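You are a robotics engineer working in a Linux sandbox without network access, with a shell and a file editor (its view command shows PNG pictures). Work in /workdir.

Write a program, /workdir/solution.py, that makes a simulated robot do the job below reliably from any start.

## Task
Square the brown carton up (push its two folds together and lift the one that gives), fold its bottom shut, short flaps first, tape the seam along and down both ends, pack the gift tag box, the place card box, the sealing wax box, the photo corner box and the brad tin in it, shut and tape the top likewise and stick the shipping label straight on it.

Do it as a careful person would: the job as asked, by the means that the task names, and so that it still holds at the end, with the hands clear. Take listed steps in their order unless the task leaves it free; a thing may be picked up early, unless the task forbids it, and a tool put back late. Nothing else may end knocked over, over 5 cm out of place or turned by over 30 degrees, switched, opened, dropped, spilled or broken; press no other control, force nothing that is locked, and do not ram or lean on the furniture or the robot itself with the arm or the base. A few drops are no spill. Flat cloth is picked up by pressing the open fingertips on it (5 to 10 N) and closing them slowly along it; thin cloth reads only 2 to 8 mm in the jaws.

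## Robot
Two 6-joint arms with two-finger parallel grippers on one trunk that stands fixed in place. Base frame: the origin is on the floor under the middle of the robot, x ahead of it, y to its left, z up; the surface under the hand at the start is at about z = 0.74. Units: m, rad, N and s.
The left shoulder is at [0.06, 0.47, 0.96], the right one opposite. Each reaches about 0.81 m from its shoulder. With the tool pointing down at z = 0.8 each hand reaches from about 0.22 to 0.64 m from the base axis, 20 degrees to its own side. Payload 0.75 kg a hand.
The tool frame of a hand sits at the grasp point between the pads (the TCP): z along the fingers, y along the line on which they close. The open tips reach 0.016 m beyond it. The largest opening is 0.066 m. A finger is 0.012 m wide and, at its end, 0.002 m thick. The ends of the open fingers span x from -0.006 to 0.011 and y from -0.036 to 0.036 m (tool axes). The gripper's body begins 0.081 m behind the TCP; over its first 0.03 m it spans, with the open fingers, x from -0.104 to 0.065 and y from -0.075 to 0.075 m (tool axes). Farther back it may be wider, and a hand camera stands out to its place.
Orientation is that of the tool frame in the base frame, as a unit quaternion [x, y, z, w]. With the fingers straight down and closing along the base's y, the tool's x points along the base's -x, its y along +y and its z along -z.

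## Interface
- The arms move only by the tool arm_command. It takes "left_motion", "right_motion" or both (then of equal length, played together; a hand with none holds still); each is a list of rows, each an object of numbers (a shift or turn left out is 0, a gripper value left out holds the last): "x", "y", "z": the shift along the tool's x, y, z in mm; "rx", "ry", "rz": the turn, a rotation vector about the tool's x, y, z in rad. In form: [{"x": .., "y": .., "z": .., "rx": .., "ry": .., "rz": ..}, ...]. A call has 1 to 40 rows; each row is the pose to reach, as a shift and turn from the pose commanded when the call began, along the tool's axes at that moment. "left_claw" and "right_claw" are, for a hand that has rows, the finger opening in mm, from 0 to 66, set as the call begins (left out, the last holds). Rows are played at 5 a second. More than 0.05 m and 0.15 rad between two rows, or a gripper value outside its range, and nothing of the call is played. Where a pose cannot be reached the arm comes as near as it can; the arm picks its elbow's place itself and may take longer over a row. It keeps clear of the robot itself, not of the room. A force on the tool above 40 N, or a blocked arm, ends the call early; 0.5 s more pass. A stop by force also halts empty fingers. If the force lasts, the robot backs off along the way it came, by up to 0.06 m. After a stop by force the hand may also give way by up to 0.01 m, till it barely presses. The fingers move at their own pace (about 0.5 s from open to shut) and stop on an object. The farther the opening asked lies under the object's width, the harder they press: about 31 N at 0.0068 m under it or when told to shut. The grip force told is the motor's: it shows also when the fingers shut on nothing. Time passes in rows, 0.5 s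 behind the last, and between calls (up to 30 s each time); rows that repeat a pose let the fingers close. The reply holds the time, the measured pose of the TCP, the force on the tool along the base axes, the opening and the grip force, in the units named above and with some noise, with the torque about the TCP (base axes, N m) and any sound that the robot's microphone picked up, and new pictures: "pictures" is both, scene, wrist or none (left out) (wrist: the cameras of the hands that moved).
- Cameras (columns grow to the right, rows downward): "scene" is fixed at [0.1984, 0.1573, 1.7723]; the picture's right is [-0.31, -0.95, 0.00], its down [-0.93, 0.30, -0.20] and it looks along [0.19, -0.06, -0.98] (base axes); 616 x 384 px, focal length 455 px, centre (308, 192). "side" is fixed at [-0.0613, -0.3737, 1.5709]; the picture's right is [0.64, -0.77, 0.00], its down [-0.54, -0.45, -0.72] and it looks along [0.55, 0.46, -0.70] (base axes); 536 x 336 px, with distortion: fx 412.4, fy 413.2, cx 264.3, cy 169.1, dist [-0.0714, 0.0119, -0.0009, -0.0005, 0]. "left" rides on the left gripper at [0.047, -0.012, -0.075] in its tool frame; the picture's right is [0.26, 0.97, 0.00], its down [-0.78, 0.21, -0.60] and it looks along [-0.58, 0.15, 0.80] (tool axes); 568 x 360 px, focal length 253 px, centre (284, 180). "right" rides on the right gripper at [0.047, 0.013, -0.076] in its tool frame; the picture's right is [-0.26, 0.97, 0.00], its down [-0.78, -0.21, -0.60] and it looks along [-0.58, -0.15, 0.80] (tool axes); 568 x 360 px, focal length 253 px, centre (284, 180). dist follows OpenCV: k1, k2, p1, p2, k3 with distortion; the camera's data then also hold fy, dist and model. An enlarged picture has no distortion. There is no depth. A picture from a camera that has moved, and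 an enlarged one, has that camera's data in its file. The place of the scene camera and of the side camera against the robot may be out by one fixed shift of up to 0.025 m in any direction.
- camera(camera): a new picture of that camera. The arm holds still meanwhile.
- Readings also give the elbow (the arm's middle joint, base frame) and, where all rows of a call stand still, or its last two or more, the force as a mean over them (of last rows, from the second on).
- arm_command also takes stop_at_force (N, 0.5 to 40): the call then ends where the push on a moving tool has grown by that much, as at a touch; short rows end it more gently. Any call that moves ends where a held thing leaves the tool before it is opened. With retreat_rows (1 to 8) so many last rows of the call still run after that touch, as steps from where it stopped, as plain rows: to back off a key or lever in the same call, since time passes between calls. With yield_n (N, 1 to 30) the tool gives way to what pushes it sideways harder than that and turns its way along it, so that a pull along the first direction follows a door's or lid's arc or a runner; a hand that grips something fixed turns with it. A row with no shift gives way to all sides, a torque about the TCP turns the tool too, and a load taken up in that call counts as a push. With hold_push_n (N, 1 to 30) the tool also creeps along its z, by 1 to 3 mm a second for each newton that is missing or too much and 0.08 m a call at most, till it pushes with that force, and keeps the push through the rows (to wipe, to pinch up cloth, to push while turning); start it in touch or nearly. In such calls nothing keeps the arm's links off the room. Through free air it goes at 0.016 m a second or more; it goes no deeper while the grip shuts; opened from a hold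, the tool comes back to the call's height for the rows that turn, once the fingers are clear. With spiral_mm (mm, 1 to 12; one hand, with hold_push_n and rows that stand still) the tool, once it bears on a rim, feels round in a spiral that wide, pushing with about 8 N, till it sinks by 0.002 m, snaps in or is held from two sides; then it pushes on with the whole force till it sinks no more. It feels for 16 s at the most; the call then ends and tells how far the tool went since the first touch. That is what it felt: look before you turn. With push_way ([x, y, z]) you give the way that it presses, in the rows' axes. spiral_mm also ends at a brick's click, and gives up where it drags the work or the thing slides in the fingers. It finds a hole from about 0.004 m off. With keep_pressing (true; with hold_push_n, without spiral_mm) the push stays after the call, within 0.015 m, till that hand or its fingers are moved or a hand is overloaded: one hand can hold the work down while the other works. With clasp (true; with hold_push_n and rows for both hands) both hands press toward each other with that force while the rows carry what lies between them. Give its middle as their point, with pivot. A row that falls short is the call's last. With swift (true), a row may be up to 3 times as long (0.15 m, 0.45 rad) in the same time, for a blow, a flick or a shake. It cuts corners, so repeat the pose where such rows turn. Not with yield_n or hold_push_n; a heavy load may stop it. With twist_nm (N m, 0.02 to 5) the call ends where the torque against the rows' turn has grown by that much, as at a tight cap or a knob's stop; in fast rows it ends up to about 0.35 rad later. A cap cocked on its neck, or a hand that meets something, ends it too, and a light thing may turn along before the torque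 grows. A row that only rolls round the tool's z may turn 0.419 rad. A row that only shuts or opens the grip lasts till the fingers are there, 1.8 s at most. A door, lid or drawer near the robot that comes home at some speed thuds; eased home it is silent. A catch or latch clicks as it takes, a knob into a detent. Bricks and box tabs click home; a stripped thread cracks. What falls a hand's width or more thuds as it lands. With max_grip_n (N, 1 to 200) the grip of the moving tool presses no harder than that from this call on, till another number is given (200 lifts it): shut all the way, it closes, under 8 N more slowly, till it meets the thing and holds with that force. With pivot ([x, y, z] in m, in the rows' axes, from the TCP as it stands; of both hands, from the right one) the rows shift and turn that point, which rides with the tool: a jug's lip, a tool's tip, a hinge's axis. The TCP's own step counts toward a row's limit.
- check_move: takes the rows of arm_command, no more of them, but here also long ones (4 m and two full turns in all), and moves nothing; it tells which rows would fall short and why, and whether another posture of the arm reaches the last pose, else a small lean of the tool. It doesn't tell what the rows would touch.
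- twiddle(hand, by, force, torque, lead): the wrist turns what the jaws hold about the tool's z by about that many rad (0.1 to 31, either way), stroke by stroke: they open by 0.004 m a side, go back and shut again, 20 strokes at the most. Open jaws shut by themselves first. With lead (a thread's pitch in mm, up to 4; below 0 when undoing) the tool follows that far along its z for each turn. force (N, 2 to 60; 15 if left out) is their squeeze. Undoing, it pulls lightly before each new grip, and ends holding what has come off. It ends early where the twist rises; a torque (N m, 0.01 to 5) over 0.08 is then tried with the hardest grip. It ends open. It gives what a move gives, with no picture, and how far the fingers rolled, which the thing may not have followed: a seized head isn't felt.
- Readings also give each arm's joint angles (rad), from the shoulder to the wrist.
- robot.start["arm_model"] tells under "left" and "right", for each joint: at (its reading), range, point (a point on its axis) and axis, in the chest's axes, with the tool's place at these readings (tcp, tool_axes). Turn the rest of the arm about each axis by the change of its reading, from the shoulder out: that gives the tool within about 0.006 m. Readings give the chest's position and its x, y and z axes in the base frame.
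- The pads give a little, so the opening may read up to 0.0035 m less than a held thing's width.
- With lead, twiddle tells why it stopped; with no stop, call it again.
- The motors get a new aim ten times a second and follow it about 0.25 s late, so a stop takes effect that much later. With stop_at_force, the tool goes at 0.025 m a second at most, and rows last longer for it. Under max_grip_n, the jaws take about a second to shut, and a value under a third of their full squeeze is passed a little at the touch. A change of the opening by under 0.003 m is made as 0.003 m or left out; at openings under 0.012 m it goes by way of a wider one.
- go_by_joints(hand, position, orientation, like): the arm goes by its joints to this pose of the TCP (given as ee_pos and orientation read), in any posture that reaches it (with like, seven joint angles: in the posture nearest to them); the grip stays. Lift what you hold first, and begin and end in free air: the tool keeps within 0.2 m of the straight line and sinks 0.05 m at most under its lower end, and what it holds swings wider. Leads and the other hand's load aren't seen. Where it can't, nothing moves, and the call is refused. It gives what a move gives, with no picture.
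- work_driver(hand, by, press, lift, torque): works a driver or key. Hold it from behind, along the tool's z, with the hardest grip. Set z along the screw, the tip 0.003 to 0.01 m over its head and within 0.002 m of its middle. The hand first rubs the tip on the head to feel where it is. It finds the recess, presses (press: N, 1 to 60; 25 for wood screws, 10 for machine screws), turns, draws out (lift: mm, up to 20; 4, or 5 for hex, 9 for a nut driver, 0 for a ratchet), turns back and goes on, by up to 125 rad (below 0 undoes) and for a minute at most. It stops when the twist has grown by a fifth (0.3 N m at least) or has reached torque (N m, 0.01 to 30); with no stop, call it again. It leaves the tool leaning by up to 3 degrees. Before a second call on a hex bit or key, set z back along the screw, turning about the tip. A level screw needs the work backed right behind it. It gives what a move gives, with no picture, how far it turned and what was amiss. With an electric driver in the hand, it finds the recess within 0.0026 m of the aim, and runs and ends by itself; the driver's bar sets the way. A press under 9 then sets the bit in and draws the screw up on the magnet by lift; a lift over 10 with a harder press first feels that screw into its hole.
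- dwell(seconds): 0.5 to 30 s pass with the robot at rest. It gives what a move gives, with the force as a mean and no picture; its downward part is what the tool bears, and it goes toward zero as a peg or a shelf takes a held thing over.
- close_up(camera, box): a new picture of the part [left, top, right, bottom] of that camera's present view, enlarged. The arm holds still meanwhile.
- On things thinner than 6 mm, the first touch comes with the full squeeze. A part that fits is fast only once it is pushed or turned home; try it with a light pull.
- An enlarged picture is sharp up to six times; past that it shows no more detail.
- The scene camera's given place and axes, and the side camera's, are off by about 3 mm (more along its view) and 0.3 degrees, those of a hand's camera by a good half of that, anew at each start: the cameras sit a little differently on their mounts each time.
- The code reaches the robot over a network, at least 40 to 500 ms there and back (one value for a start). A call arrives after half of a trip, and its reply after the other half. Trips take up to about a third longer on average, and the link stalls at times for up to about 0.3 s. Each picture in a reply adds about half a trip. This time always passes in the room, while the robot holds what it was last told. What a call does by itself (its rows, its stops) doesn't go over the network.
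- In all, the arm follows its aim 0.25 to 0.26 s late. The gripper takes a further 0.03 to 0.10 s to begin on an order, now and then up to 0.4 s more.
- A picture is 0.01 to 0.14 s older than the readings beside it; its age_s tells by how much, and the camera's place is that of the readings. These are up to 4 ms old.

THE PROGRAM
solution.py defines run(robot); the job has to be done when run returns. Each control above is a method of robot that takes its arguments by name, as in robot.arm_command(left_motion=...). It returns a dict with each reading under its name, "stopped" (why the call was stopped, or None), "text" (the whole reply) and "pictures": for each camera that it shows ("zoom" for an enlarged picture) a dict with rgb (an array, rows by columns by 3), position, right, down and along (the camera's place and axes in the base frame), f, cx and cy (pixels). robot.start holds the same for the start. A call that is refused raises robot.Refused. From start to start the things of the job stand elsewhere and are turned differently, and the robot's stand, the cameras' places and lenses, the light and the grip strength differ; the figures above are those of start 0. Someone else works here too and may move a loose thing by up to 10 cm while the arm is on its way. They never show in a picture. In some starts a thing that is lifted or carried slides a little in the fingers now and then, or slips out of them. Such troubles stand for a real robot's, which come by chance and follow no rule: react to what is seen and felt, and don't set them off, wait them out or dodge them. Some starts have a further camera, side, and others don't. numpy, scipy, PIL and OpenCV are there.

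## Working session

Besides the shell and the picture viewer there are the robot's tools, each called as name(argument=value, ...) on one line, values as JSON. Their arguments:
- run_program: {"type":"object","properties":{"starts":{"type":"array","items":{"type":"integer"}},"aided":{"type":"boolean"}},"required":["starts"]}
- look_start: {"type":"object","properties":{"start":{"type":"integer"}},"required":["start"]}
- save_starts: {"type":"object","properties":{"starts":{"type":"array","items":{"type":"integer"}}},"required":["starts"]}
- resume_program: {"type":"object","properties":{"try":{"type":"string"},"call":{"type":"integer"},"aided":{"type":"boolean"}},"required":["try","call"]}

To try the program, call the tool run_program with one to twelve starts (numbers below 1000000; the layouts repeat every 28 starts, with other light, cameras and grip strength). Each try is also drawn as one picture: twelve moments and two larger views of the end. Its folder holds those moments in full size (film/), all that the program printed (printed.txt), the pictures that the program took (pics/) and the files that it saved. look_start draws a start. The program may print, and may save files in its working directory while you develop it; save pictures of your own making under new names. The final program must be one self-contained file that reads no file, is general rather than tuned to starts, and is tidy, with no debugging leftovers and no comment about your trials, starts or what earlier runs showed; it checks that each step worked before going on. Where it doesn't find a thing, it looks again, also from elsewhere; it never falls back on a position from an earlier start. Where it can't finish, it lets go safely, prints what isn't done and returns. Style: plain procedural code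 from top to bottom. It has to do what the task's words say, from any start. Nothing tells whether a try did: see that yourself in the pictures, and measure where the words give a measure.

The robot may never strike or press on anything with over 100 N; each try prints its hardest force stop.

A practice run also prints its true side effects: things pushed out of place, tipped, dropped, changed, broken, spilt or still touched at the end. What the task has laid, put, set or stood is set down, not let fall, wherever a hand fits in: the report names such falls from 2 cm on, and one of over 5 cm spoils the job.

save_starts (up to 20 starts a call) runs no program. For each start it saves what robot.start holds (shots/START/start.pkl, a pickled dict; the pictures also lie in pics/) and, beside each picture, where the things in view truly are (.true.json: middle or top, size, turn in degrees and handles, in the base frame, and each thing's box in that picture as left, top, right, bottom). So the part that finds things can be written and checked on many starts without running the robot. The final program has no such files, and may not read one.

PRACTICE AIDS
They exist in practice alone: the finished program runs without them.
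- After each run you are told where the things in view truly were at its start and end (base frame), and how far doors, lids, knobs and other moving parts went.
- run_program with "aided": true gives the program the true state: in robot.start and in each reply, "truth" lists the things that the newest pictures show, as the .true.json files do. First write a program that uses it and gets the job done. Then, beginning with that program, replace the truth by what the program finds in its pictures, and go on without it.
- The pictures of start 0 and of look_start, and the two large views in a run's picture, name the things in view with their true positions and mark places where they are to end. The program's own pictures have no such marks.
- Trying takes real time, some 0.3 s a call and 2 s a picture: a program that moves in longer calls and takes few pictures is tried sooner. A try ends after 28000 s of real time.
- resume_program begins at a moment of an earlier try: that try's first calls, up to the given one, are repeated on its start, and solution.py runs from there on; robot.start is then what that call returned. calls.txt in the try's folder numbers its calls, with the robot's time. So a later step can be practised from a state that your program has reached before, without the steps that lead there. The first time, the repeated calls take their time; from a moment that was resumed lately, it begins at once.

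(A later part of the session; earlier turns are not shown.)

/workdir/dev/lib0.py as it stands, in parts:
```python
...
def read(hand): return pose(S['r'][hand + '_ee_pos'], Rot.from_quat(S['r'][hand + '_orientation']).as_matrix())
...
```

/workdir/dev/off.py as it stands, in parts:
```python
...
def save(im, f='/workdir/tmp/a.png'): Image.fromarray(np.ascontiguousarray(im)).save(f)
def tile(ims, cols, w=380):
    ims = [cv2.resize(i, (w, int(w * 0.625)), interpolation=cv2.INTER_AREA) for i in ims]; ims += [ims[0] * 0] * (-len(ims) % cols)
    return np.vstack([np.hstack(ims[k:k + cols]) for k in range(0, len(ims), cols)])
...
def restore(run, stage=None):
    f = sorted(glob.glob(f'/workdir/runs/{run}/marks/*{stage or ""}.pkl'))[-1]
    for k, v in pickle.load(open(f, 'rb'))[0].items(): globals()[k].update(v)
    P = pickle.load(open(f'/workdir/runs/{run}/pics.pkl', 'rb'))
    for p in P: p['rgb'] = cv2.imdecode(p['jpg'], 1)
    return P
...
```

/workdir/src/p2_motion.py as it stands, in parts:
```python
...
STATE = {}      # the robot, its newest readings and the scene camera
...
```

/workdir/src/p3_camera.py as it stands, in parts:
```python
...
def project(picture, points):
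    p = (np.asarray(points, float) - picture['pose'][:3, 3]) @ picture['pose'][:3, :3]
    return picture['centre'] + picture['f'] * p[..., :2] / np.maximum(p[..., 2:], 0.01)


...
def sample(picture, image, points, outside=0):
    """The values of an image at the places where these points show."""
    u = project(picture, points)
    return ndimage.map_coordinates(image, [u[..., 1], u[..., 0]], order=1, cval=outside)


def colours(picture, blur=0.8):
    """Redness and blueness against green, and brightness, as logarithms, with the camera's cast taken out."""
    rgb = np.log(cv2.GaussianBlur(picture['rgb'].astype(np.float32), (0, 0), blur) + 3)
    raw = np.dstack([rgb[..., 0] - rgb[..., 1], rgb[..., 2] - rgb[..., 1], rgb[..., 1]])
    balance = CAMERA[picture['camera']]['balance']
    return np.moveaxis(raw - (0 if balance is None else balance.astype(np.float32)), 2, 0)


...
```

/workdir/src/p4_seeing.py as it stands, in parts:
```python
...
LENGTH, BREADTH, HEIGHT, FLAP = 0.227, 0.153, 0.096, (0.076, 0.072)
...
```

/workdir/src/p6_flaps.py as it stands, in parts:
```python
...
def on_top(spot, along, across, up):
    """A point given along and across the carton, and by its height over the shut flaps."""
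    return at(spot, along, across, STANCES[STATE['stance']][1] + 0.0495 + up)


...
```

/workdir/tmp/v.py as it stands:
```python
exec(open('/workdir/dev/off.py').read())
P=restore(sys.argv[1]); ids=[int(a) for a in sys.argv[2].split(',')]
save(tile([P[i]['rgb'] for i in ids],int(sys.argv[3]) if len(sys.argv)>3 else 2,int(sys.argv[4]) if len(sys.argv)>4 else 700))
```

View /workdir/tmp/a.png

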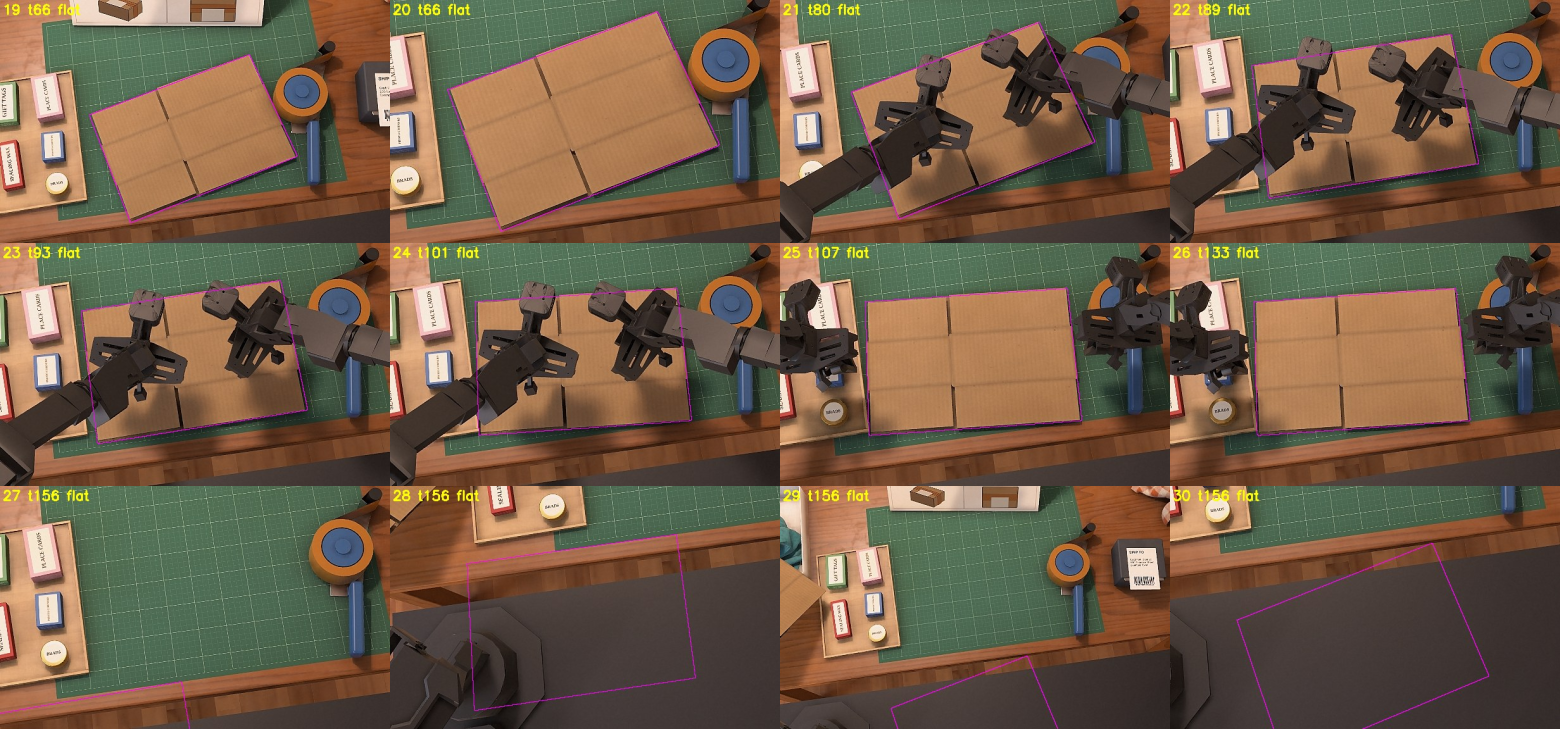

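```bash
cd /workdir; sed -n 25,60p runs/110_start3/moves.txt | cut -c1-110; ls runs/110_start3/film; python3 - <<'E'
import cv2,glob,numpy as np
f=sorted(glob.glob('/workdir/runs/110_start3/film/*.png'))[7:11]
cv2.imwrite('/workdir/tmp/a.png',np.hstack([cv2.resize(cv2.imread(x),(400,250),interpolation=cv2.INTER_AREA) for x in f]))
E
```

```text
 107.0 69 l [389 286 822] err [ 0.4 -0.2  0.7] push [0. 0. 0.] F [ 8. -2. -6.] w0.0
 107.0 69 r [362 -97 829] err [ 0.7 -0.4 -0.4] push [0. 0. 0.] F [ 8.  7. -6.] w0.0
 109.6 71 l [389 286 756] err [-1.6  1.  -1.6] push [0. 0. 0.] F [-5.  1.  4.] w0.0
 109.6 71 r [362 -97 763] err [ 1.2 -1.7 -1.3] push [0. 0. 0.] F [0. 0. 4.] w0.0
 111.0 72 l [389 286 742] err [ 0.7 -0.1  8.2] push [0. 0. 0.] F [-12.   6.  19.] w0.0
 111.0 72 r [362 -97 749] err [-0.5 -1.6  0.7] push [0. 0. 0.] F [-5. -5.  5.] w0.0
 112.0 73 l [389 286 742] err [ 2.6 -0.5  8.3] push [0. 0. 0.] F [-18.   6.  26.] w0.0
 112.0 73 r [362 -97 749] err [-0.  -1.5  0. ] push [0. 0. 0.] F [-2. -2.  4.] w0.0
 115.9 76 l [392 284 752] err [ 1.9 -4.1  5.2] push [0. 0. 0.] F [-4. -0. -2.] w20.0
 117.9 77 l [392 284 892] err [ 3.6 -0.7  8.4] push [0. 0. 0.] F [-1. -1. -7.] w20.0
 121.5 79 r [362 -99 749] err [-0.1  0.   0.8] push [0. 0. 0.] F [-0. -1. -7.] w20.0
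 123.3 80 r [362 -99 889] err [ 3.4  1.1 13.3] push [0. 0. 0.] F [-1.  0. -7.] w20.0
 133.2 84 l [388 286 822] err [-1.6 -0.1 -2.6] push [0. 0. 0.] F [4. 0. 2.] w0.0
 133.2 84 r [362 -98 829] err [1.9 0.3 0.3] push [0. 0. 0.] F [-8. -8.  2.] w0.0
 135.9 86 l [388 286 756] err [-0.3 -0.9 -0.2] push [0. 0. 0.] F [2. 0. 5.] w0.0
 135.9 86 r [362 -98 763] err [0.7 0.3 0.3] push [0. 0. 0.] F [1. 0. 4.] w0.0
 137.3 87 l [388 286 742] err [-0.1 -1.4  5.2] push [0. 0. 0.] F [-12.   3.  13.] w0.0
 137.3 87 r [362 -98 749] err [ 0.  -0.5  1.4] push [0. 0. 0.] F [-3. -3.  5.] w0.0
 138.4 88 l [388 286 742] err [ 0.9 -2.1  4.4] push [0. 0. 0.] F [-14.   3.  22.] w0.0
 138.4 88 r [362 -98 749] err [-0.3 -0.6  0.5] push [0. 0. 0.] F [-3. -3.  5.] w0.0
 139.6 89 l [388 286 742] err [ 0.7 -2.7  4.4] push [0. 0. 0.] F [-9.  3. 26.] w0.0
 140.6 90 l [388 286 742] err [ 1.6 -2.8  4. ] push [0. 0. 0.] F [-8.  5. 31.] w0.0
 142.4 91 l [385 270 743] err [5.5 4.7 1.6] push [0. 0. 0.] F [-7. 12. 25.] w0.0
 144.0 92 l [380 260 745] err [10.5 13.5 -1.1] push [0. 0. 0.] F [11. 15.  8.] w0.0
 144.0 92 r [356 -83 752] err [  7.1 -12.8  -4.2] push [0. 0. 0.] F [-11. -23.   7.] w0.0
 146.6 93 l [383 266 744] err [ 5.9  8.8 -0.7] push [0. 0. 0.] F [-8. 13. 23.] w0.0
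 146.6 93 r [359 -75 808] err [  7.3 -15.4  -9. ] push [0. 0. 0.] F [ -4. -19.  -6.] w0.0
 149.5 94 l [389 276 742] err [ 0.6 -3.   2.1] push [0. 0. 0.] F [-11.   2.  25.] w0.0
 149.5 94 r [ 363 -101  748] err [1.9 0.6 0.8] push [0. 0. 0.] F [ 3.  4. -0.] w0.0
 150.9 95 l [389 276 822] err [ -2.6   1.4 -11.8] push [0. 0. 0.] F [-2. -0. -8.] w0.0
 150.9 95 r [ 363 -101  828] err [1.4 0.2 0.8] push [0. 0. 0.] F [-1.  1. -8.] w0.0
 159.7 102 l [ 259  700 1013] err [-0.9 -0.4  3.9] push [0. 0. 0.] F [ 1.  2. -7.] w20.0
 160.8 103 l [ 259  700 1033] err [-1.3 -0.1 10.7] push [0. 0. 0.] F [ 1.  2. -7.] w20.0
 163.3 105 r [ 265 -698 1016] err [-2.4  1.7  3.9] push [0. 0. 0.] F [ 3. -3. -2.] w20.0
 164.4 106 r [ 265 -698 1036] err [-3.4  1.5  9.9] push [0. 0. 0.] F [ 2. -1. -7.] w20.0
 172.5 110 l [389 288 822] err [-2.3 -0.1 -3.7] push [0. 0. 0.] F [4. 0. 3.] w0.0
00_0s.png
01_13s.png
02_26s.png
03_47s.png
04_59s.png
05_76s.png
06_89s.png
07_107s.png
08_120s.png
09_144s.png
10_162s.png
11_187s.png
```

View /workdir/tmp/a.png

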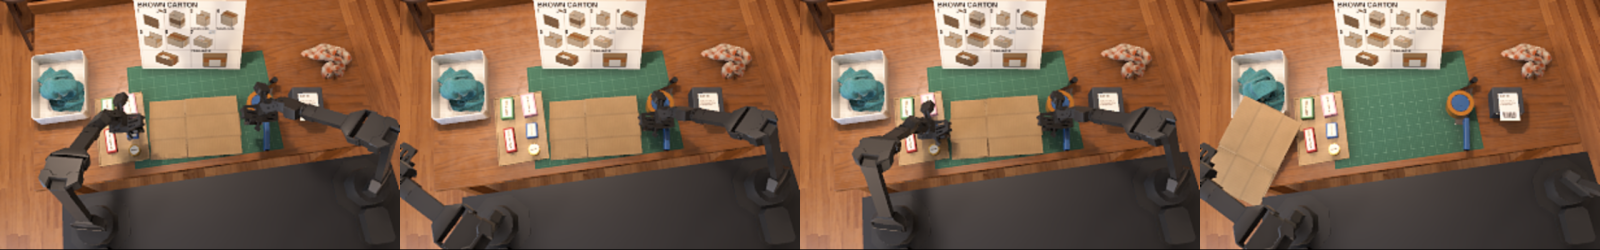

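```bash
cd /workdir; ./lg 110_start2 . 150 | grep -v " scene \| right [0-9]* \[" | cut -c1-135 | awk '$1<200 || /grip|taped|STOP|SHORT|REFUSED|FAILED|MARK|heard/' | grep -v "held thing" | head -64; awk '$1>95 && $1<165' runs/110_start2/moves.txt | cut -c1-110
```

```text
  69 offsets [-1.3 -0.  -0.6  4.2 -0.4  1.9] [ 2.5  0.1  0.5 -7.1  1.6 -2.8] mat [0.485 0.05 ]
  69 MARK look_round call 39 real 30
  69 carton 19 flat [403  62] 84.8 [90  0  0  0  0] m0.97 d [-42  12] 
  69 carton 20 flat [403  62] 84.8 [90  0  0  0  0] m0.98 d [0 0] 
  69 MARK square_up call 46 real 36
  84 carton 21 flat [403  62] 84.5 [90  0  0  0  0] m0.58 d [0 0] 
  92 carton 22 flat [401  73] 88.0 [90  0  0  0  0] m0.58 d [ 1 -2] 
  98 carton 23 flat [401  72] 88.0 [90  0  0  0  0] m0.98 d [0 0] 
 117 STOP go_by_joints stopped (left hand): the force on the tool passed its limit at 46 N (the re l [389 282 872] F[ 1 -3  1] r [364 -
 117 FAILED square_up square_up stopped (left hand): the force on the tool passed its limit at 46 N (the reading ['square_up:1271', 'pa
 120 heard: thud
 136 carton 24 flat [417 105] 89.5 [90  0  0  0  0] m0.98 d [16 33] 
 142 carton 25 flat [417 106] 89.8 [90  0  0  0  0] m0.99 d [0 0] 
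 151 carton 26 flat [417 106] 89.8 [90  0  0  0  0] m0.60 d [0 0] 
 160 carton 27 flat [401  74] 91.2 [90  0  0  0  0] m0.59 d [ 1 -1] 
 166 carton 28 flat [401  74] 91.0 [90  0  0  0  0] m0.98 d [0 0] 
 198 carton 29 lying [390 127] 90.2 [76 -1  1  1  0] m0.93 d [-10  -6] 
 198 carton 29 lying [396 151] 91.2 [55  4  3 -8  0] m0.75 d [-4 17] 
 198 carton 29 lying [400 156] 91.5 [49  6  0 -6 -1] m0.72 d [ 0 23] 
 198 carton 29 lying [400 156] 90.8 [49  5  0 -7 -2] m0.72 d [-1 23] 
 198 MARK stand_on_top call 112 real 95
 240 MARK fold_shut call 131 real 116
 348 MARK lay_strip call 184 real 174
 393 REFUSED go_by_joints right it found no way there; nothing moved [ 0.34  0.21  1.41  1.69 -0.48 -1.52] [ 0.35  0.21  0.    1.53  0.
 402 grip 42 F33 seat [-15.8   0.    5.2  37.1] w21.8 roller [-161   11   -3] true [-14.6  -0.1   6.   41.9] [-159    3   -4]
 422 grip 44 F33 seat [-14.1   0.    4.1  38. ] w21.8 roller [-109   -7   37] true [-13.6  -0.2   7.   42.5] [-110  -14   35]
 434 heard: snap
 434 grip 46 F33 seat [-13.8  -0.    3.7  38.2] w21.8 roller [-65   2  57] true [-13.4  -0.4   6.7  42.6] [-66  -4  54]
 476 taped right 52 1.00
 479 MARK turn_round call 251 real 252
 551 MARK lay_strip2 call 287 real 281
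 594 REFUSED go_by_joints right it found no way there; nothing moved [ 0.34  0.2   1.41  1.7  -0.48 -1.52] [ 0.35  0.25  0.    1.48  0.
 604 grip 63 F33 seat [-10.7   0.   13.3  26.9] w21.8 roller [-151    6   -7] true [-10.    1.   14.4  31.3] [-149   -1   -4]
 623 grip 65 F34 seat [-10.6  -0.   13.2  27.5] w21.8 roller [-110   -2   38] true [-10.4  -1.1  15.6  31.5] [-114   -7   36]
 634 grip 67 F33 seat [-10.3  -0.   13.3  27.8] w21.8 roller [-66  -3  65] true [-9.8 -0.5 15.4 32.7] [-67  -9  64]
 678 taped right 73 1.00
 682 MARK stand_upright call 355 real 352
 786 MARK pack call 401 real 394
 950 MARK fold_shut2 call 493 real 466
 971 SHORT left hand out of reach, approached as far as the arm can: row 9 (row 9: the arm can't take that pose from this
 974 SHORT left hand out of reach, approached as far as the arm can: row 1 (row 1: the arm can't take that pose from this
1061 MARK lay_strip3 call 551 real 522
1113 grip 113 F33 seat [-2.4  0.   2.9  1.9] w21.8 roller [-155    7   -7] true [-1.5  0.7  4.7  6.2] [-153    0   -6]
1133 grip 115 F33 seat [ 0.7 -0.   5.9  1.8] w21.8 roller [-111  -11   36] true [ 1.5 -0.8  7.2  7. ] [-114  -19   35]
1144 grip 117 F33 seat [-0.1  0.   5.7  1.8] w21.8 roller [-66   4  63] true [ 0.5 -0.1  7.4  6.5] [-66  -3  61]
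1188 taped right 123 1.00
1191 MARK turn_round2 call 617 real 596
1281 MARK lay_strip4 call 657 real 634
1325 REFUSED go_by_joints right it found no way there; nothing moved [ 0.34  0.2   1.42  1.69 -0.48 -1.51] [ 0.37  0.3   0.    1.53  0.
1334 grip 136 F34 seat [-0.7  0.   1.5  1.8] w21.8 roller [-156    2   -6] true [-0.5  0.2  2.8  5.4] [-155   -2   -5]
1351 grip 138 F33 seat [-0.5 -0.   1.9  2.4] w21.8 roller [-110   -1   33] true [-0.1 -0.1  3.3  6.5] [-110   -6   32]
1362 heard: snap
1362 grip 140 F33 seat [-0.7  0.   0.8  2.2] w21.8 roller [-68   3  57] true [-0.9  0.1  1.9  6.7] [-67  -1  56]
1405 taped right 146 1.00
1408 MARK stick_label call 722 real 711
1522 MARK end call 793 real 767
  98.2 59 l [383 265 822] err [-0.6 -0.3  0.1] push [0. 0. 0.] F [ 8. -4. -6.] w0.0
  98.2 59 r [ 369 -118  829] err [-0.6  0.1 -0.2] push [0. 0. 0.] F [10.  8. -4.] w0.0
 100.7 61 l [383 265 757] err [-3.2  1.1 -1.9] push [0. 0. 0.] F [-6.  2.  5.] w0.0
 100.7 61 r [ 369 -118  763] err [-1.8 -1.7 -1.6] push [0. 0. 0.] F [ 1. -1.  4.] w0.0
 102.3 62 l [383 265 743] err [1.2 0.2 1.7] push [0. 0. 0.] F [-7.  2.  5.] w0.0
 102.3 62 r [ 369 -118  749] err [-1.8 -0.7  0.9] push [0. 0. 0.] F [-3. -3.  5.] w0.0
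 103.4 63 l [383 265 743] err [ 2.7 -0.1  2. ] push [0. 0. 0.] F [-5.  1.  4.] w0.0
 103.4 63 r [ 369 -118  749] err [-0.7  0.1  1.3] push [0. 0. 0.] F [-2. -2.  4.] w0.0
 104.4 64 l [383 265 743] err [ 3.  -0.1 -0.3] push [0. 0. 0.] F [-3.  1.  5.] w0.0
 104.4 64 r [ 369 -118  749] err [-2.3 -1.8 -1.9] push [0. 0. 0.] F [-7. -4.  4.] w0.0
 106.3 65 l [380 249 743] err [ 1.8  2.4 -1.8] push [0. 0. 0.] F [-5.  6.  6.] w0.0
 107.9 66 l [375 240 745] err [ 6.4 12.9 -3.5] push [0. 0. 0.] F [10. 14. -8.] w0.0
 107.9 66 r [ 363 -104  752] err [  8.1 -15.8  -5.8] push [0. 0. 0.] F [-10. -24.   7.] w0.0
 110.7 67 l [378 246 744] err [ 2.4 10.4 -3.5] push [0. 0. 0.] F [-10.  16.   6.] w0.0
 110.7 67 r [366 -96 808] err [  9.  -14.6  -2.7] push [0. 0. 0.] F [ -1. -16.  -5.] w0.0
 113.5 68 l [384 256 742] err [ 0.5 -2.5  0.7] push [0. 0. 0.] F [-7. -3.  3.] w0.0
 113.5 68 r [ 371 -121  748] err [-3.6  4.5 -0.4] push [0. 0. 0.] F [-0.  6.  2.] w0.0
 115.1 69 l [384 256 822] err [ 0.6 -2.6 -2.3] push [0. 0. 0.] F [ 0. -2. -8.] w0.0
 115.1 69 r [ 371 -121  828] err [-2.1  4.3  2.6] push [0. 0. 0.] F [-3.  3. -8.] w0.0
 118.1 71 l [389 282 872] err [ 2.  -3.7 -9.4] push [0. 0. 0.] F [-5.  5. -2.] w19.2
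 119.8 72 l [389 282 986] err [ 1.9 -6.2 -8.6] push [0. 0. 0.] F [ 0. -2. -6.] w19.8
 123.6 74 r [364 -89 857] err [ 2.7 -8.3 -5.3] push [0. 0. 0.] F [ 2.  1. -3.] w19.8
 125.6 75 r [364 -89 986] err [ 4.9 -7.5  1.1] push [0. 0. 0.] F [ 1. -0. -8.] w19.8
 135.9 79 l [383 265 822] err [-1.  -1.  -1.2] push [0. 0. 0.] F [-1. -0.  4.] w0.0
 135.9 79 r [ 369 -119  829] err [2.2 2.2 1.4] push [0. 0. 0.] F [-8. -6.  3.] w0.0
 151.0 87 l [417 176 817] err [ 2.7 -1.3  1.5] push [0. 0. 0.] F [-5.  4.  2.] w0.0
 151.0 87 r [417  36 817] err [-0.   1.7 -0.1] push [0. 0. 0.] F [-6. -9.  2.] w0.0
 153.1 89 l [417 176 769] err [-2.2  0.8 -1.5] push [0. 0. 0.] F [-1.  2.  2.] w0.0
 153.1 89 r [417  36 769] err [-1.5 -0.3 -2.4] push [0. 0. 0.] F [3. 3. 4.] w0.0
 154.3 90 l [417 176 757] err [-3.2  2.3  2.7] push [-0. -0. -6.] F [-11.   8.  28.] w0.0
 154.3 90 r [417  36 757] err [-3.5 -3.9 -2.2] push [-0. -0. -6.] F [-3. -5. 21.] w0.0
 156.8 91 l [400 145 757] err [ 3.   7.2 -3.3] push [-0. -0. -6.] F [ 1.  6. 13.] w0.0
 156.8 91 r [400   5 757] err [-1.4  0.1 -0.8] push [-0. -0. -6.] F [10. 13.  4.] w0.0
 157.9 92 l [397 138 757] err [ 5.4 12.2 -2.4] push [-0. -0. -6.] F [ 0. 12. 14.] w0.0
 157.9 92 r [401   5 757] err [-2.8  0.  -0.5] push [-0. -0. -6.] F [2. 5. 7.] w0.0
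 159.5 93 l [397 138 837] err [ 1.8 -0.5  2. ] push [0. 0. 0.] F [ 1.  1. -7.] w0.0
 159.5 93 r [401   5 837] err [1.2 1.6 0.8] push [0. 0. 0.] F [ 0.  1. -7.] w0.0
```

```bash
cd /workdir; ./lg 110_start2 "MARK lay_strip " 150 | head -12;  awk '$1>352 && $1<402' runs/110_start2/moves.txt | cut -c1-110;  python3 tmp/v.py 110_start2 40,42,43,63,64,113,114,52 4 390
```

```text
 348 MARK lay_strip call 184 real 174
 387 carton 41 inverted [363  11] 140.2 [ 88  47  77  50 104] m0.73 d [0 3] {'bb': 46, 'rb': 95, 'fb': 46, 'lb': 95, 'lw': 87}
 393 REFUSED go_by_joints right it found no way there; nothing moved [ 0.34  0.21  1.41  1.69 -0.48 -1.52] [ 0.35  0.21  0.    1.53  0.35 -0.55 -0.09]
 402 grip 42 F33 seat [-15.8   0.    5.2  37.1] w21.8 roller [-161   11   -3] true [-14.6  -0.1   6.   41.9] [-159    3   -4]
 422 grip 44 F33 seat [-14.1   0.    4.1  38. ] w21.8 roller [-109   -7   37] true [-13.6  -0.2   7.   42.5] [-110  -14   35]
 434 heard: snap
 434 grip 46 F33 seat [-13.8  -0.    3.7  38.2] w21.8 roller [-65   2  57] true [-13.4  -0.4   6.7  42.6] [-66  -4  54]
 469 carton 50 inverted [366   8] 140.0 [89 90 90 90 90] m0.94 d [ 3 -3] 
 469 taped scene 51 1.00
 476 taped right 52 1.00
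 479 MARK turn_round call 251 real 252
 486 carton 53 inverted [363  10] 139.5 [89 90 90 90 90] m0.93 d [-2  2] {'bb': 90, 'rb': 95, 'fb': 90, 'lb': 95, 'lw': 87}
 359.0 189 r [ 407 -217  822] err [ 0.9  1.9 -1.1] push [0. 0. 0.] F [-8. -5.  1.] w49.9
 361.6 191 r [ 407 -217  742] err [-2.2  1.5  2.1] push [0. 0. 0.] F [-0.  0. 11.] w49.9
 362.7 192 r [ 407 -217  742] err [2.3 1.3 2.4] push [0. 0. 0.] F [-12.  -6.  11.] w50.2
 363.8 193 r [ 407 -217  742] err [2.7 1.8 1.6] push [0. 0. 0.] F [ 3.  5. 17.] w49.9
 364.8 194 r [ 407 -217  742] err [2.8 1.3 1.7] push [0. 0. 0.] F [ 9.  8. 16.] w50.2
 366.5 195 r [ 407 -217  742] err [ 4.  -0.7  2.3] push [0. 0. 0.] F [ 8.  6. 16.] w24.3
 373.4 196 r [ 521 -206  927] err [-0.  -1.6 -2.4] push [0. 0. 0.] F [12.  0. -9.] w21.8
 375.4 197 r [ 521 -206  997] err [ 0.8 -1.1 -1.9] push [0. 0. 0.] F [ -1.  -1. -13.] w21.8
 387.3 203 l [ 295   67 1016] err [-1.3  0.  -3.6] push [0. 0. 0.] F [-1.  2.  2.] w65.6
 390.3 205 l [294  69 934] err [ 0.9 -1.7  5.4] push [0. 0. 0.] F [ 0. -1.  8.] w65.9
 391.6 206 l [294  69 915] err [ 0.1 -4.   9. ] push [-0. -0. -1.] F [ 1. -1. 13.] w65.6
 393.1 207 l [294  69 915] err [-1.7 -2.8  4.4] push [ -0.  -0. -12.] F [ 2. -0. 32.] w65.6
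```

View /workdir/tmp/a.png

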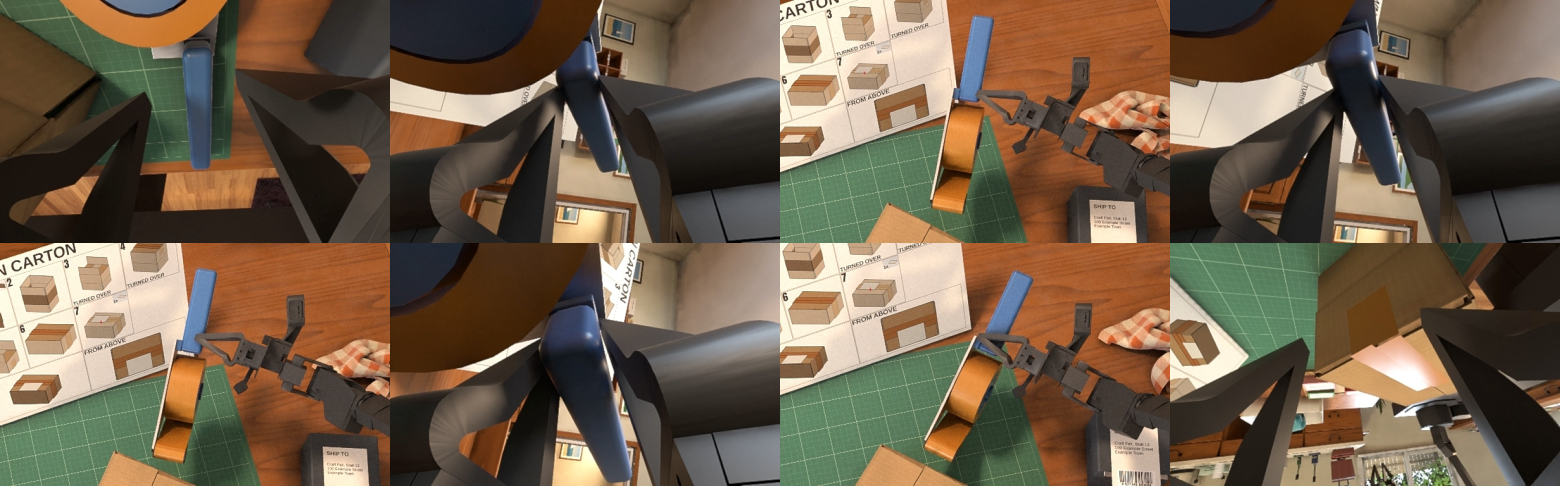

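```bash
cd /workdir; for s in 0 1; do echo "== $s"; grep "grip\|taped\|STOP\|SHORT\|FAILED\|MARK\|heard: [st]\|offsets" runs/110_start$s/log.txt | grep -v "held thing" | cut -c1-140 | head -36; done; for s in 0 1 2; do grep " r .* 74[0-9]\] .*w2[0-9]" runs/110_start$s/moves.txt | cut -c1-110 | head -5; done
```

```text
== 0
  58 offsets [-0.3  0.2  0.1  0.9  0.9  2. ] [ 0.6 -0.4  0.5 -1.8  1.2 -2. ] mat [0.481 0.051]
  58 MARK look_round call 39 real 27
  58 MARK square_up call 46 real 32
 150 MARK stand_on_top call 98 real 73
 188 MARK fold_shut call 117 real 89
 277 MARK lay_strip call 165 real 144
 325 grip 41 F31 seat [-3.2  0.   1.8  1. ] w21.8 roller [-157    9   -4] true [-0.5  0.3 -1.9  5.2] [-159   -3   -1]
 341 grip 43 F31 seat [-2.2 -0.   0.5 -0.1] w21.8 roller [-109   -3   39] true [-1.2  0.7  1.8  5. ] [-107  -11   38]
 352 heard: snap
 352 grip 45 F31 seat [-2.9 -0.   1.2  0.7] w21.8 roller [-67   1  61] true [-2.1  1.   2.   5.5] [-64  -6  61]
 385 taped scene 50 1.00
 390 taped right 51 1.00
 393 MARK turn_round call 232 real 221
 454 MARK lay_strip2 call 266 real 249
 502 grip 62 F31 seat [-3.7  0.   1.9  0.9] w21.8 roller [-157   10   -2] true [-1.2  0.7 -3.2  5.5] [-160   -2    2]
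 517 grip 64 F31 seat [-3.2 -0.   1.3  0.2] w21.8 roller [-109   -1   38] true [-1.3  0.5  1.4  5.3] [-108  -13   38]
 527 heard: snap
 527 grip 66 F32 seat [-3.9 -0.   0.5  0.5] w21.8 roller [-66   2  61] true [-2.4  0.7  1.2  5.5] [-64  -7  61]
 560 taped scene 71 1.00
 565 taped right 72 0.43
 614 grip 77 F31 seat [-4.2  0.   2.2  1.3] w21.8 roller [-155   13   -7] true [-1.8  0.1 -2.1  5.2] [-158    1   -5]
 630 grip 79 F31 seat [-3.6 -0.   2.6 -0.1] w21.8 roller [-112   -2   36] true [-1.8  0.3  3.9  5.2] [-111  -13   35]
 640 grip 81 F31 seat [-4.3 -0.   1.6  0.3] w21.8 roller [-69   4  59] true [-3.3  0.4  2.4  5.4] [-67  -5  59]
 673 taped scene 86 1.00
 678 taped right 87 0.43
 728 grip 92 F31 seat [-4.4  0.   3.3  1.8] w21.8 roller [-157   12   -7] true [-1.7  0.7 -2.1  6.4] [-160   -1   -2]
 742 grip 94 F31 seat [-1.8 -0.  -0.2  1.9] w21.8 roller [-111   -9   42] true [-2.1  0.3  2.4  5.2] [-110  -12   39]
 752 heard: snap
 752 grip 96 F31 seat [-3.3  0.   1.6  0.5] w21.8 roller [-67   6  61] true [-2.1  0.1  2.   5.5] [-67  -3  61]
 785 taped scene 101 1.00
 790 taped right 102 0.57
 793 FAILED lay_strip2 lay_strip the tape does not hold ['lay_strip:1741']
 846 grip 107 F31 seat [-3.7  0.   2.2  1.9] w21.8 roller [-155   11   -5] true [-1.6  1.2 -3.5  5.6] [-158    1    1]
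 860 grip 109 F31 seat [-1.1 -0.  -0.   2. ] w21.8 roller [-110  -10   41] true [-1.5  0.3  2.1  5.3] [-109  -12   39]
 871 heard: snap
 871 grip 111 F31 seat [-2.8  0.   1.   0.3] w21.8 roller [-67   6  62] true [-1.7  0.1  2.2  5.5] [-67  -3  61]
== 1
  66 offsets [-0.6  0.3  0.1  2.4 -1.1  1. ] [ 0.1  0.2 -0.5 -0.1  0.8 -3.3] mat [ 0.487 -0.05 ]
  66 MARK look_round call 39 real 30
  66 MARK square_up call 45 real 35
 123 MARK stand_on_top call 71 real 60
 163 MARK fold_shut call 89 real 75
 257 MARK lay_strip call 134 real 132
 309 grip 36 F27 seat [2.4 0.  7.6 1. ] w21.8 roller [-151   -8   -7] true [3.1 0.  7.8 1. ] [-151  -11   -7]
 324 grip 38 F27 seat [ 2.  -0.   7.6 -0.1] w21.8 roller [-111    0   40] true [ 3.3 -0.6  6.9  1.1] [-113   -6   40]
 336 heard: snap
 336 grip 40 F27 seat [ 1.6 -0.   6.9  0.4] w21.8 roller [-67   1  61] true [2.  0.  6.9 1.4] [-66  -2  61]
 372 taped scene 45 1.00
 378 taped right 46 1.00
 381 MARK turn_round call 197 real 216
 450 MARK lay_strip2 call 232 real 246
 500 grip 57 F27 seat [-0.   0.   1.4  1.4] w21.8 roller [-156   -1   -4] true [0.7 0.5 1.3 1.9] [-156   -4   -3]
 518 grip 59 F27 seat [ 4.1 -0.   4.4  0.7] w21.8 roller [-110  -13   34] true [ 3.5 -0.6  4.7  1. ] [-112  -12   33]
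 530 heard: snap
 530 grip 61 F27 seat [ 3.2 -0.   4.7  0.7] w21.8 roller [-66   1  66] true [3.6 0.  4.8 1. ] [-66  -1  66]
 551 heard: thud
 552 STOP arm_command stopped in row 4 (right hand): the force on the tool passed its limit at 45 l [ 259  702 1013] F[4 3 4] r [ 423 -284 1
 553 FAILED lay_strip2 lay_strip stopped in row 4 (right hand): the force on the tool passed its limit at 45 N (t ['lay_strip:1738', 'put_gu
 649 grip 71 F27 seat [-3.6  0.   2.8  1.3] w21.8 roller [-157   11   -8] true [-2.7  0.2  3.6  2.4] [-155    7   -8]
 667 grip 73 F27 seat [-2.4 -0.   2.2  1.6] w21.8 roller [-110   -4   36] true [-2.7 -0.4  2.6  1.7] [-111   -4   36]
 676 STOP arm_command stopped in row 3 (right hand): the arm was blocked; the commanded pose is n l [239  65 919] F[0 1 2] r [ 346   35 1096
 677 FAILED lay_strip2 lay_strip stopped in row 3 (right hand): the arm was blocked; the commanded pose is now th ['lay_strip:1737', 'run_ta
 292.4 176 r [ 412 -227  742] err [ 2.1 -0.7  2.3] push [0. 0. 0.] F [ 8.  4. 15.] w21.8
 377.9 220 r [ 410 -227  743] err [-0.7  1.   1.8] push [0. 0. 0.] F [-11.  -6.   7.] w22.0
 469.0 277 r [ 414 -225  742] err [1.6 1.5 1.8] push [0. 0. 0.] F [ 7.  4. 17.] w21.8
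 552.9 320 r [ 411 -227  743] err [-0.9  2.2  2.6] push [0. 0. 0.] F [-10.  -6.   5.] w22.0
 581.8 343 r [ 412 -224  742] err [0.4 0.1 2.5] push [0. 0. 0.] F [ 4.  1. 17.] w24.0
 274.4 145 r [ 434 -311  742] err [ 1.7 -0.9  1.7] push [0. 0. 0.] F [ 3.  4. 14.] w21.8
 364.4 185 r [ 428 -311  742] err [-0.6  0.7  1.4] push [0. 0. 0.] F [ 1. -0.  7.] w21.8
 466.1 243 r [ 432 -309  742] err [ 2.2 -0.8  1.6] push [0. 0. 0.] F [-6. -1. 11.] w21.8
 581.6 299 r [ 431 -311  742] err [-3.3 -0.9 -0.1] push [0. 0. 0.] F [-6. -2.  7.] w21.8
 611.4 316 r [ 535 -313  742] err [0.6 0.3 1.3] push [0. 0. 0.] F [-3. -1. 17.] w22.9
 366.5 195 r [ 407 -217  742] err [ 4.  -0.7  2.3] push [0. 0. 0.] F [ 8.  6. 16.] w24.3
 567.9 298 r [ 416 -219  742] err [ 2.8 -0.7  2.5] push [0. 0. 0.] F [ 7.  7. 18.] w21.8
1079.3 562 r [ 408 -216  742] err [ 1.  -1.9  1.9] push [0. 0. 0.] F [ 1.  2. 16.] w21.8
1173.0 605 r [ 401 -217  744] err [1.6 0.9 1.1] push [0. 0. 0.] F [-8. -4.  8.] w21.8
1298.0 668 r [ 412 -213  742] err [0.8 0.1 2.4] push [0. 0. 0.] F [11.  7. 15.] w21.8
```

```bash
cd /workdir; python3 - <<'E'
exec(open('/workdir/dev/off.py').read())
import cv2,glob
ims=[]
def shows(run,ids):
    out=[]
    P=restore(run)
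    for i in ids: out.append(P[i]['rgb'])
    return out,P
a,P=shows('110_start0',[51,71,72,87])
for k,i in ((0,51),(2,72),(3,87)):
    p=P[i]; im=p['rgb'].copy(); s=p['spots']['carton']; STATE['stance']='inverted'
    for up in np.arange(-0.032,-0.007,0.004):
        for c in (-0.007,0.007,-0.055,-0.045,0.045,0.055):
            u=project(p,on_top(s,-LENGTH/2,c,up)); cv2.circle(im,tuple(np.round(u).astype(int)),1,(255,0,255),-1)
        bl=colours(p)[1]
        if i==72: print(np.round(sample(p,bl,[on_top(s,-LENGTH/2,c,up) for c in (-0.055,-0.045,-0.007,0.007,0.045,0.055)]),2))
    a[k]=im
f=sorted(glob.glob('runs/110_start1/film/*.png')); print([x[-12:] for x in f])
b=[cv2.imread(x)[...,::-1] for x in f[8:12]]
save(tile(a+b,4,390))
E
./lg 110_start1 "MARK lay_strip2" 150 | head -24; awk '$1>528 && $1<582' runs/110_start1/moves.txt | cut -c1-110
```

```text
[-0.52 -0.52 -0.86 -0.73 -0.53 -0.51]
[-0.5  -0.5  -0.83 -0.65 -0.53 -0.5 ]
[-0.51 -0.51 -0.76 -0.64 -0.51 -0.52]
[-0.55 -0.54 -0.74 -0.6  -0.51 -0.52]
[-0.56 -0.53 -0.73 -0.58 -0.51 -0.5 ]
[-0.54 -0.53 -0.67 -0.53 -0.52 -0.45]
[-0.52 -0.49 -0.68 -0.53 -0.5  -0.49]
['lm/00_0s.png', 'm/01_31s.png', 'm/02_58s.png', 'm/03_93s.png', '/04_127s.png', '/05_187s.png', '/06_233s.png', '/07_332s.png', '/08_412s.png', '/09_571s.png', '/10_668s.png', '/11_762s.png']
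 450 MARK lay_strip2 call 232 real 246
 486 carton 56 inverted [387 -34] 141.3 [87 90 90 90 90] m0.84 d [0 0] {'bb': 91, 'fb': 91, 'lb': 104, 'lw': 87, 'rb': 104}
 500 grip 57 F27 seat [-0.   0.   1.4  1.4] w21.8 roller [-156   -1   -4] true [0.7 0.5 1.3 1.9] [-156   -4   -3]
 518 grip 59 F27 seat [ 4.1 -0.   4.4  0.7] w21.8 roller [-110  -13   34] true [ 3.5 -0.6  4.7  1. ] [-112  -12   33]
 530 heard: snap
 530 grip 61 F27 seat [ 3.2 -0.   4.7  0.7] w21.8 roller [-66   1  66] true [3.6 0.  4.8 1. ] [-66  -1  66]
 551 heard: thud
 552 STOP arm_command stopped in row 4 (right hand): the force on the tool passed its limit at 45 l [ 259  702 1013] F[4 3 4] r [ 423 -284 1026] F[-2 
 553 FAILED lay_strip2 lay_strip stopped in row 4 (right hand): the force on the tool passed its limit at 45 N (t ['lay_strip:1738', 'put_gun_back:165
 564 REFUSED go_by_joints right it found no way there; nothing moved [ 0.19  0.31  1.45  1.4   0.76 -1.84] [ 0.38  0.16  0.    1.44  1.56 -0.47 -1.51]
 632 carton 68 inverted [318  18] 148.1 [85 83 91 90 88] m0.53 d [-69  52] {'bb': 91, 'fb': 91, 'lb': 104, 'lw': 87, 'rb': 104}
 632 carton 69 inverted [318  17] 148.3 [85 84 88 90 90] m0.53 d [ 0 -1] {'bb': 91, 'fb': 91, 'lb': 104, 'lw': 87, 'rb': 104}
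 636 carton 70 inverted [319  18] 147.8 [86 83 91 90 89] m0.83 d [1 1] {'bb': 91, 'fb': 91, 'lb': 104, 'lw': 87, 'rb': 104}
 649 grip 71 F27 seat [-3.6  0.   2.8  1.3] w21.8 roller [-157   11   -8] true [-2.7  0.2  3.6  2.4] [-155    7   -8]
 667 grip 73 F27 seat [-2.4 -0.   2.2  1.6] w21.8 roller [-110   -4   36] true [-2.7 -0.4  2.6  1.7] [-111   -4   36]
 676 STOP arm_command stopped in row 3 (right hand): the arm was blocked; the commanded pose is n l [239  65 919] F[0 1 2] r [ 346   35 1096] F[ 4 -1 
 677 FAILED lay_strip2 lay_strip stopped in row 3 (right hand): the arm was blocked; the commanded pose is now th ['lay_strip:1737', 'run_tape:1705', 
 752 carton 80 inverted [289 131] 180.8 [76 92 89 90 90] m0.40 d [-30 112] {'bb': 91, 'fb': 91, 'lb': 104, 'lw': 87, 'rb': 104}
 752 carton 81 inverted [299 137] 195.8 [90 92 90 90 90] m0.47 d [11  6] {'bb': 91, 'fb': 91, 'lb': 104, 'lw': 87, 'rb': 104}
 757 carton 82 inverted [298 136] 198.6 [89 90 90 90 90] m0.54 d [-1 -1] {'bb': 91, 'fb': 91, 'lb': 104, 'lw': 87, 'rb': 104}
 529.5 274 r [ 482  -78 1157] err [-1.1  0.5  5.9] push [0. 0. 0.] F [-8. -6. -5.] w21.8
 536.7 279 l [317  22 975] err [-1.7 -1.   1.4] push [0. 0. 0.] F [ 1. -0. -6.] w65.9
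 554.7 288 l [ 258  701 1013] err [0.6 0.1 2.1] push [0. 0. 0.] F [-1. -1. -5.] w65.9
 555.7 289 l [ 258  701 1033] err [0.3 0.  4.8] push [0. 0. 0.] F [ 0.  2. -5.] w65.9
 558.2 291 r [ 422 -284 1087] err [-3.6 -0.6 15.7] push [0. 0. 0.] F [  2.   1. -11.] w22.3
 574.8 298 r [ 421 -298  948] err [0.5 0.  2.4] push [0. 0. 0.] F [2. 0. 4.] w21.6
 581.6 299 r [ 431 -311  742] err [-3.3 -0.9 -0.1] push [0. 0. 0.] F [-6. -2.  7.] w21.8
```

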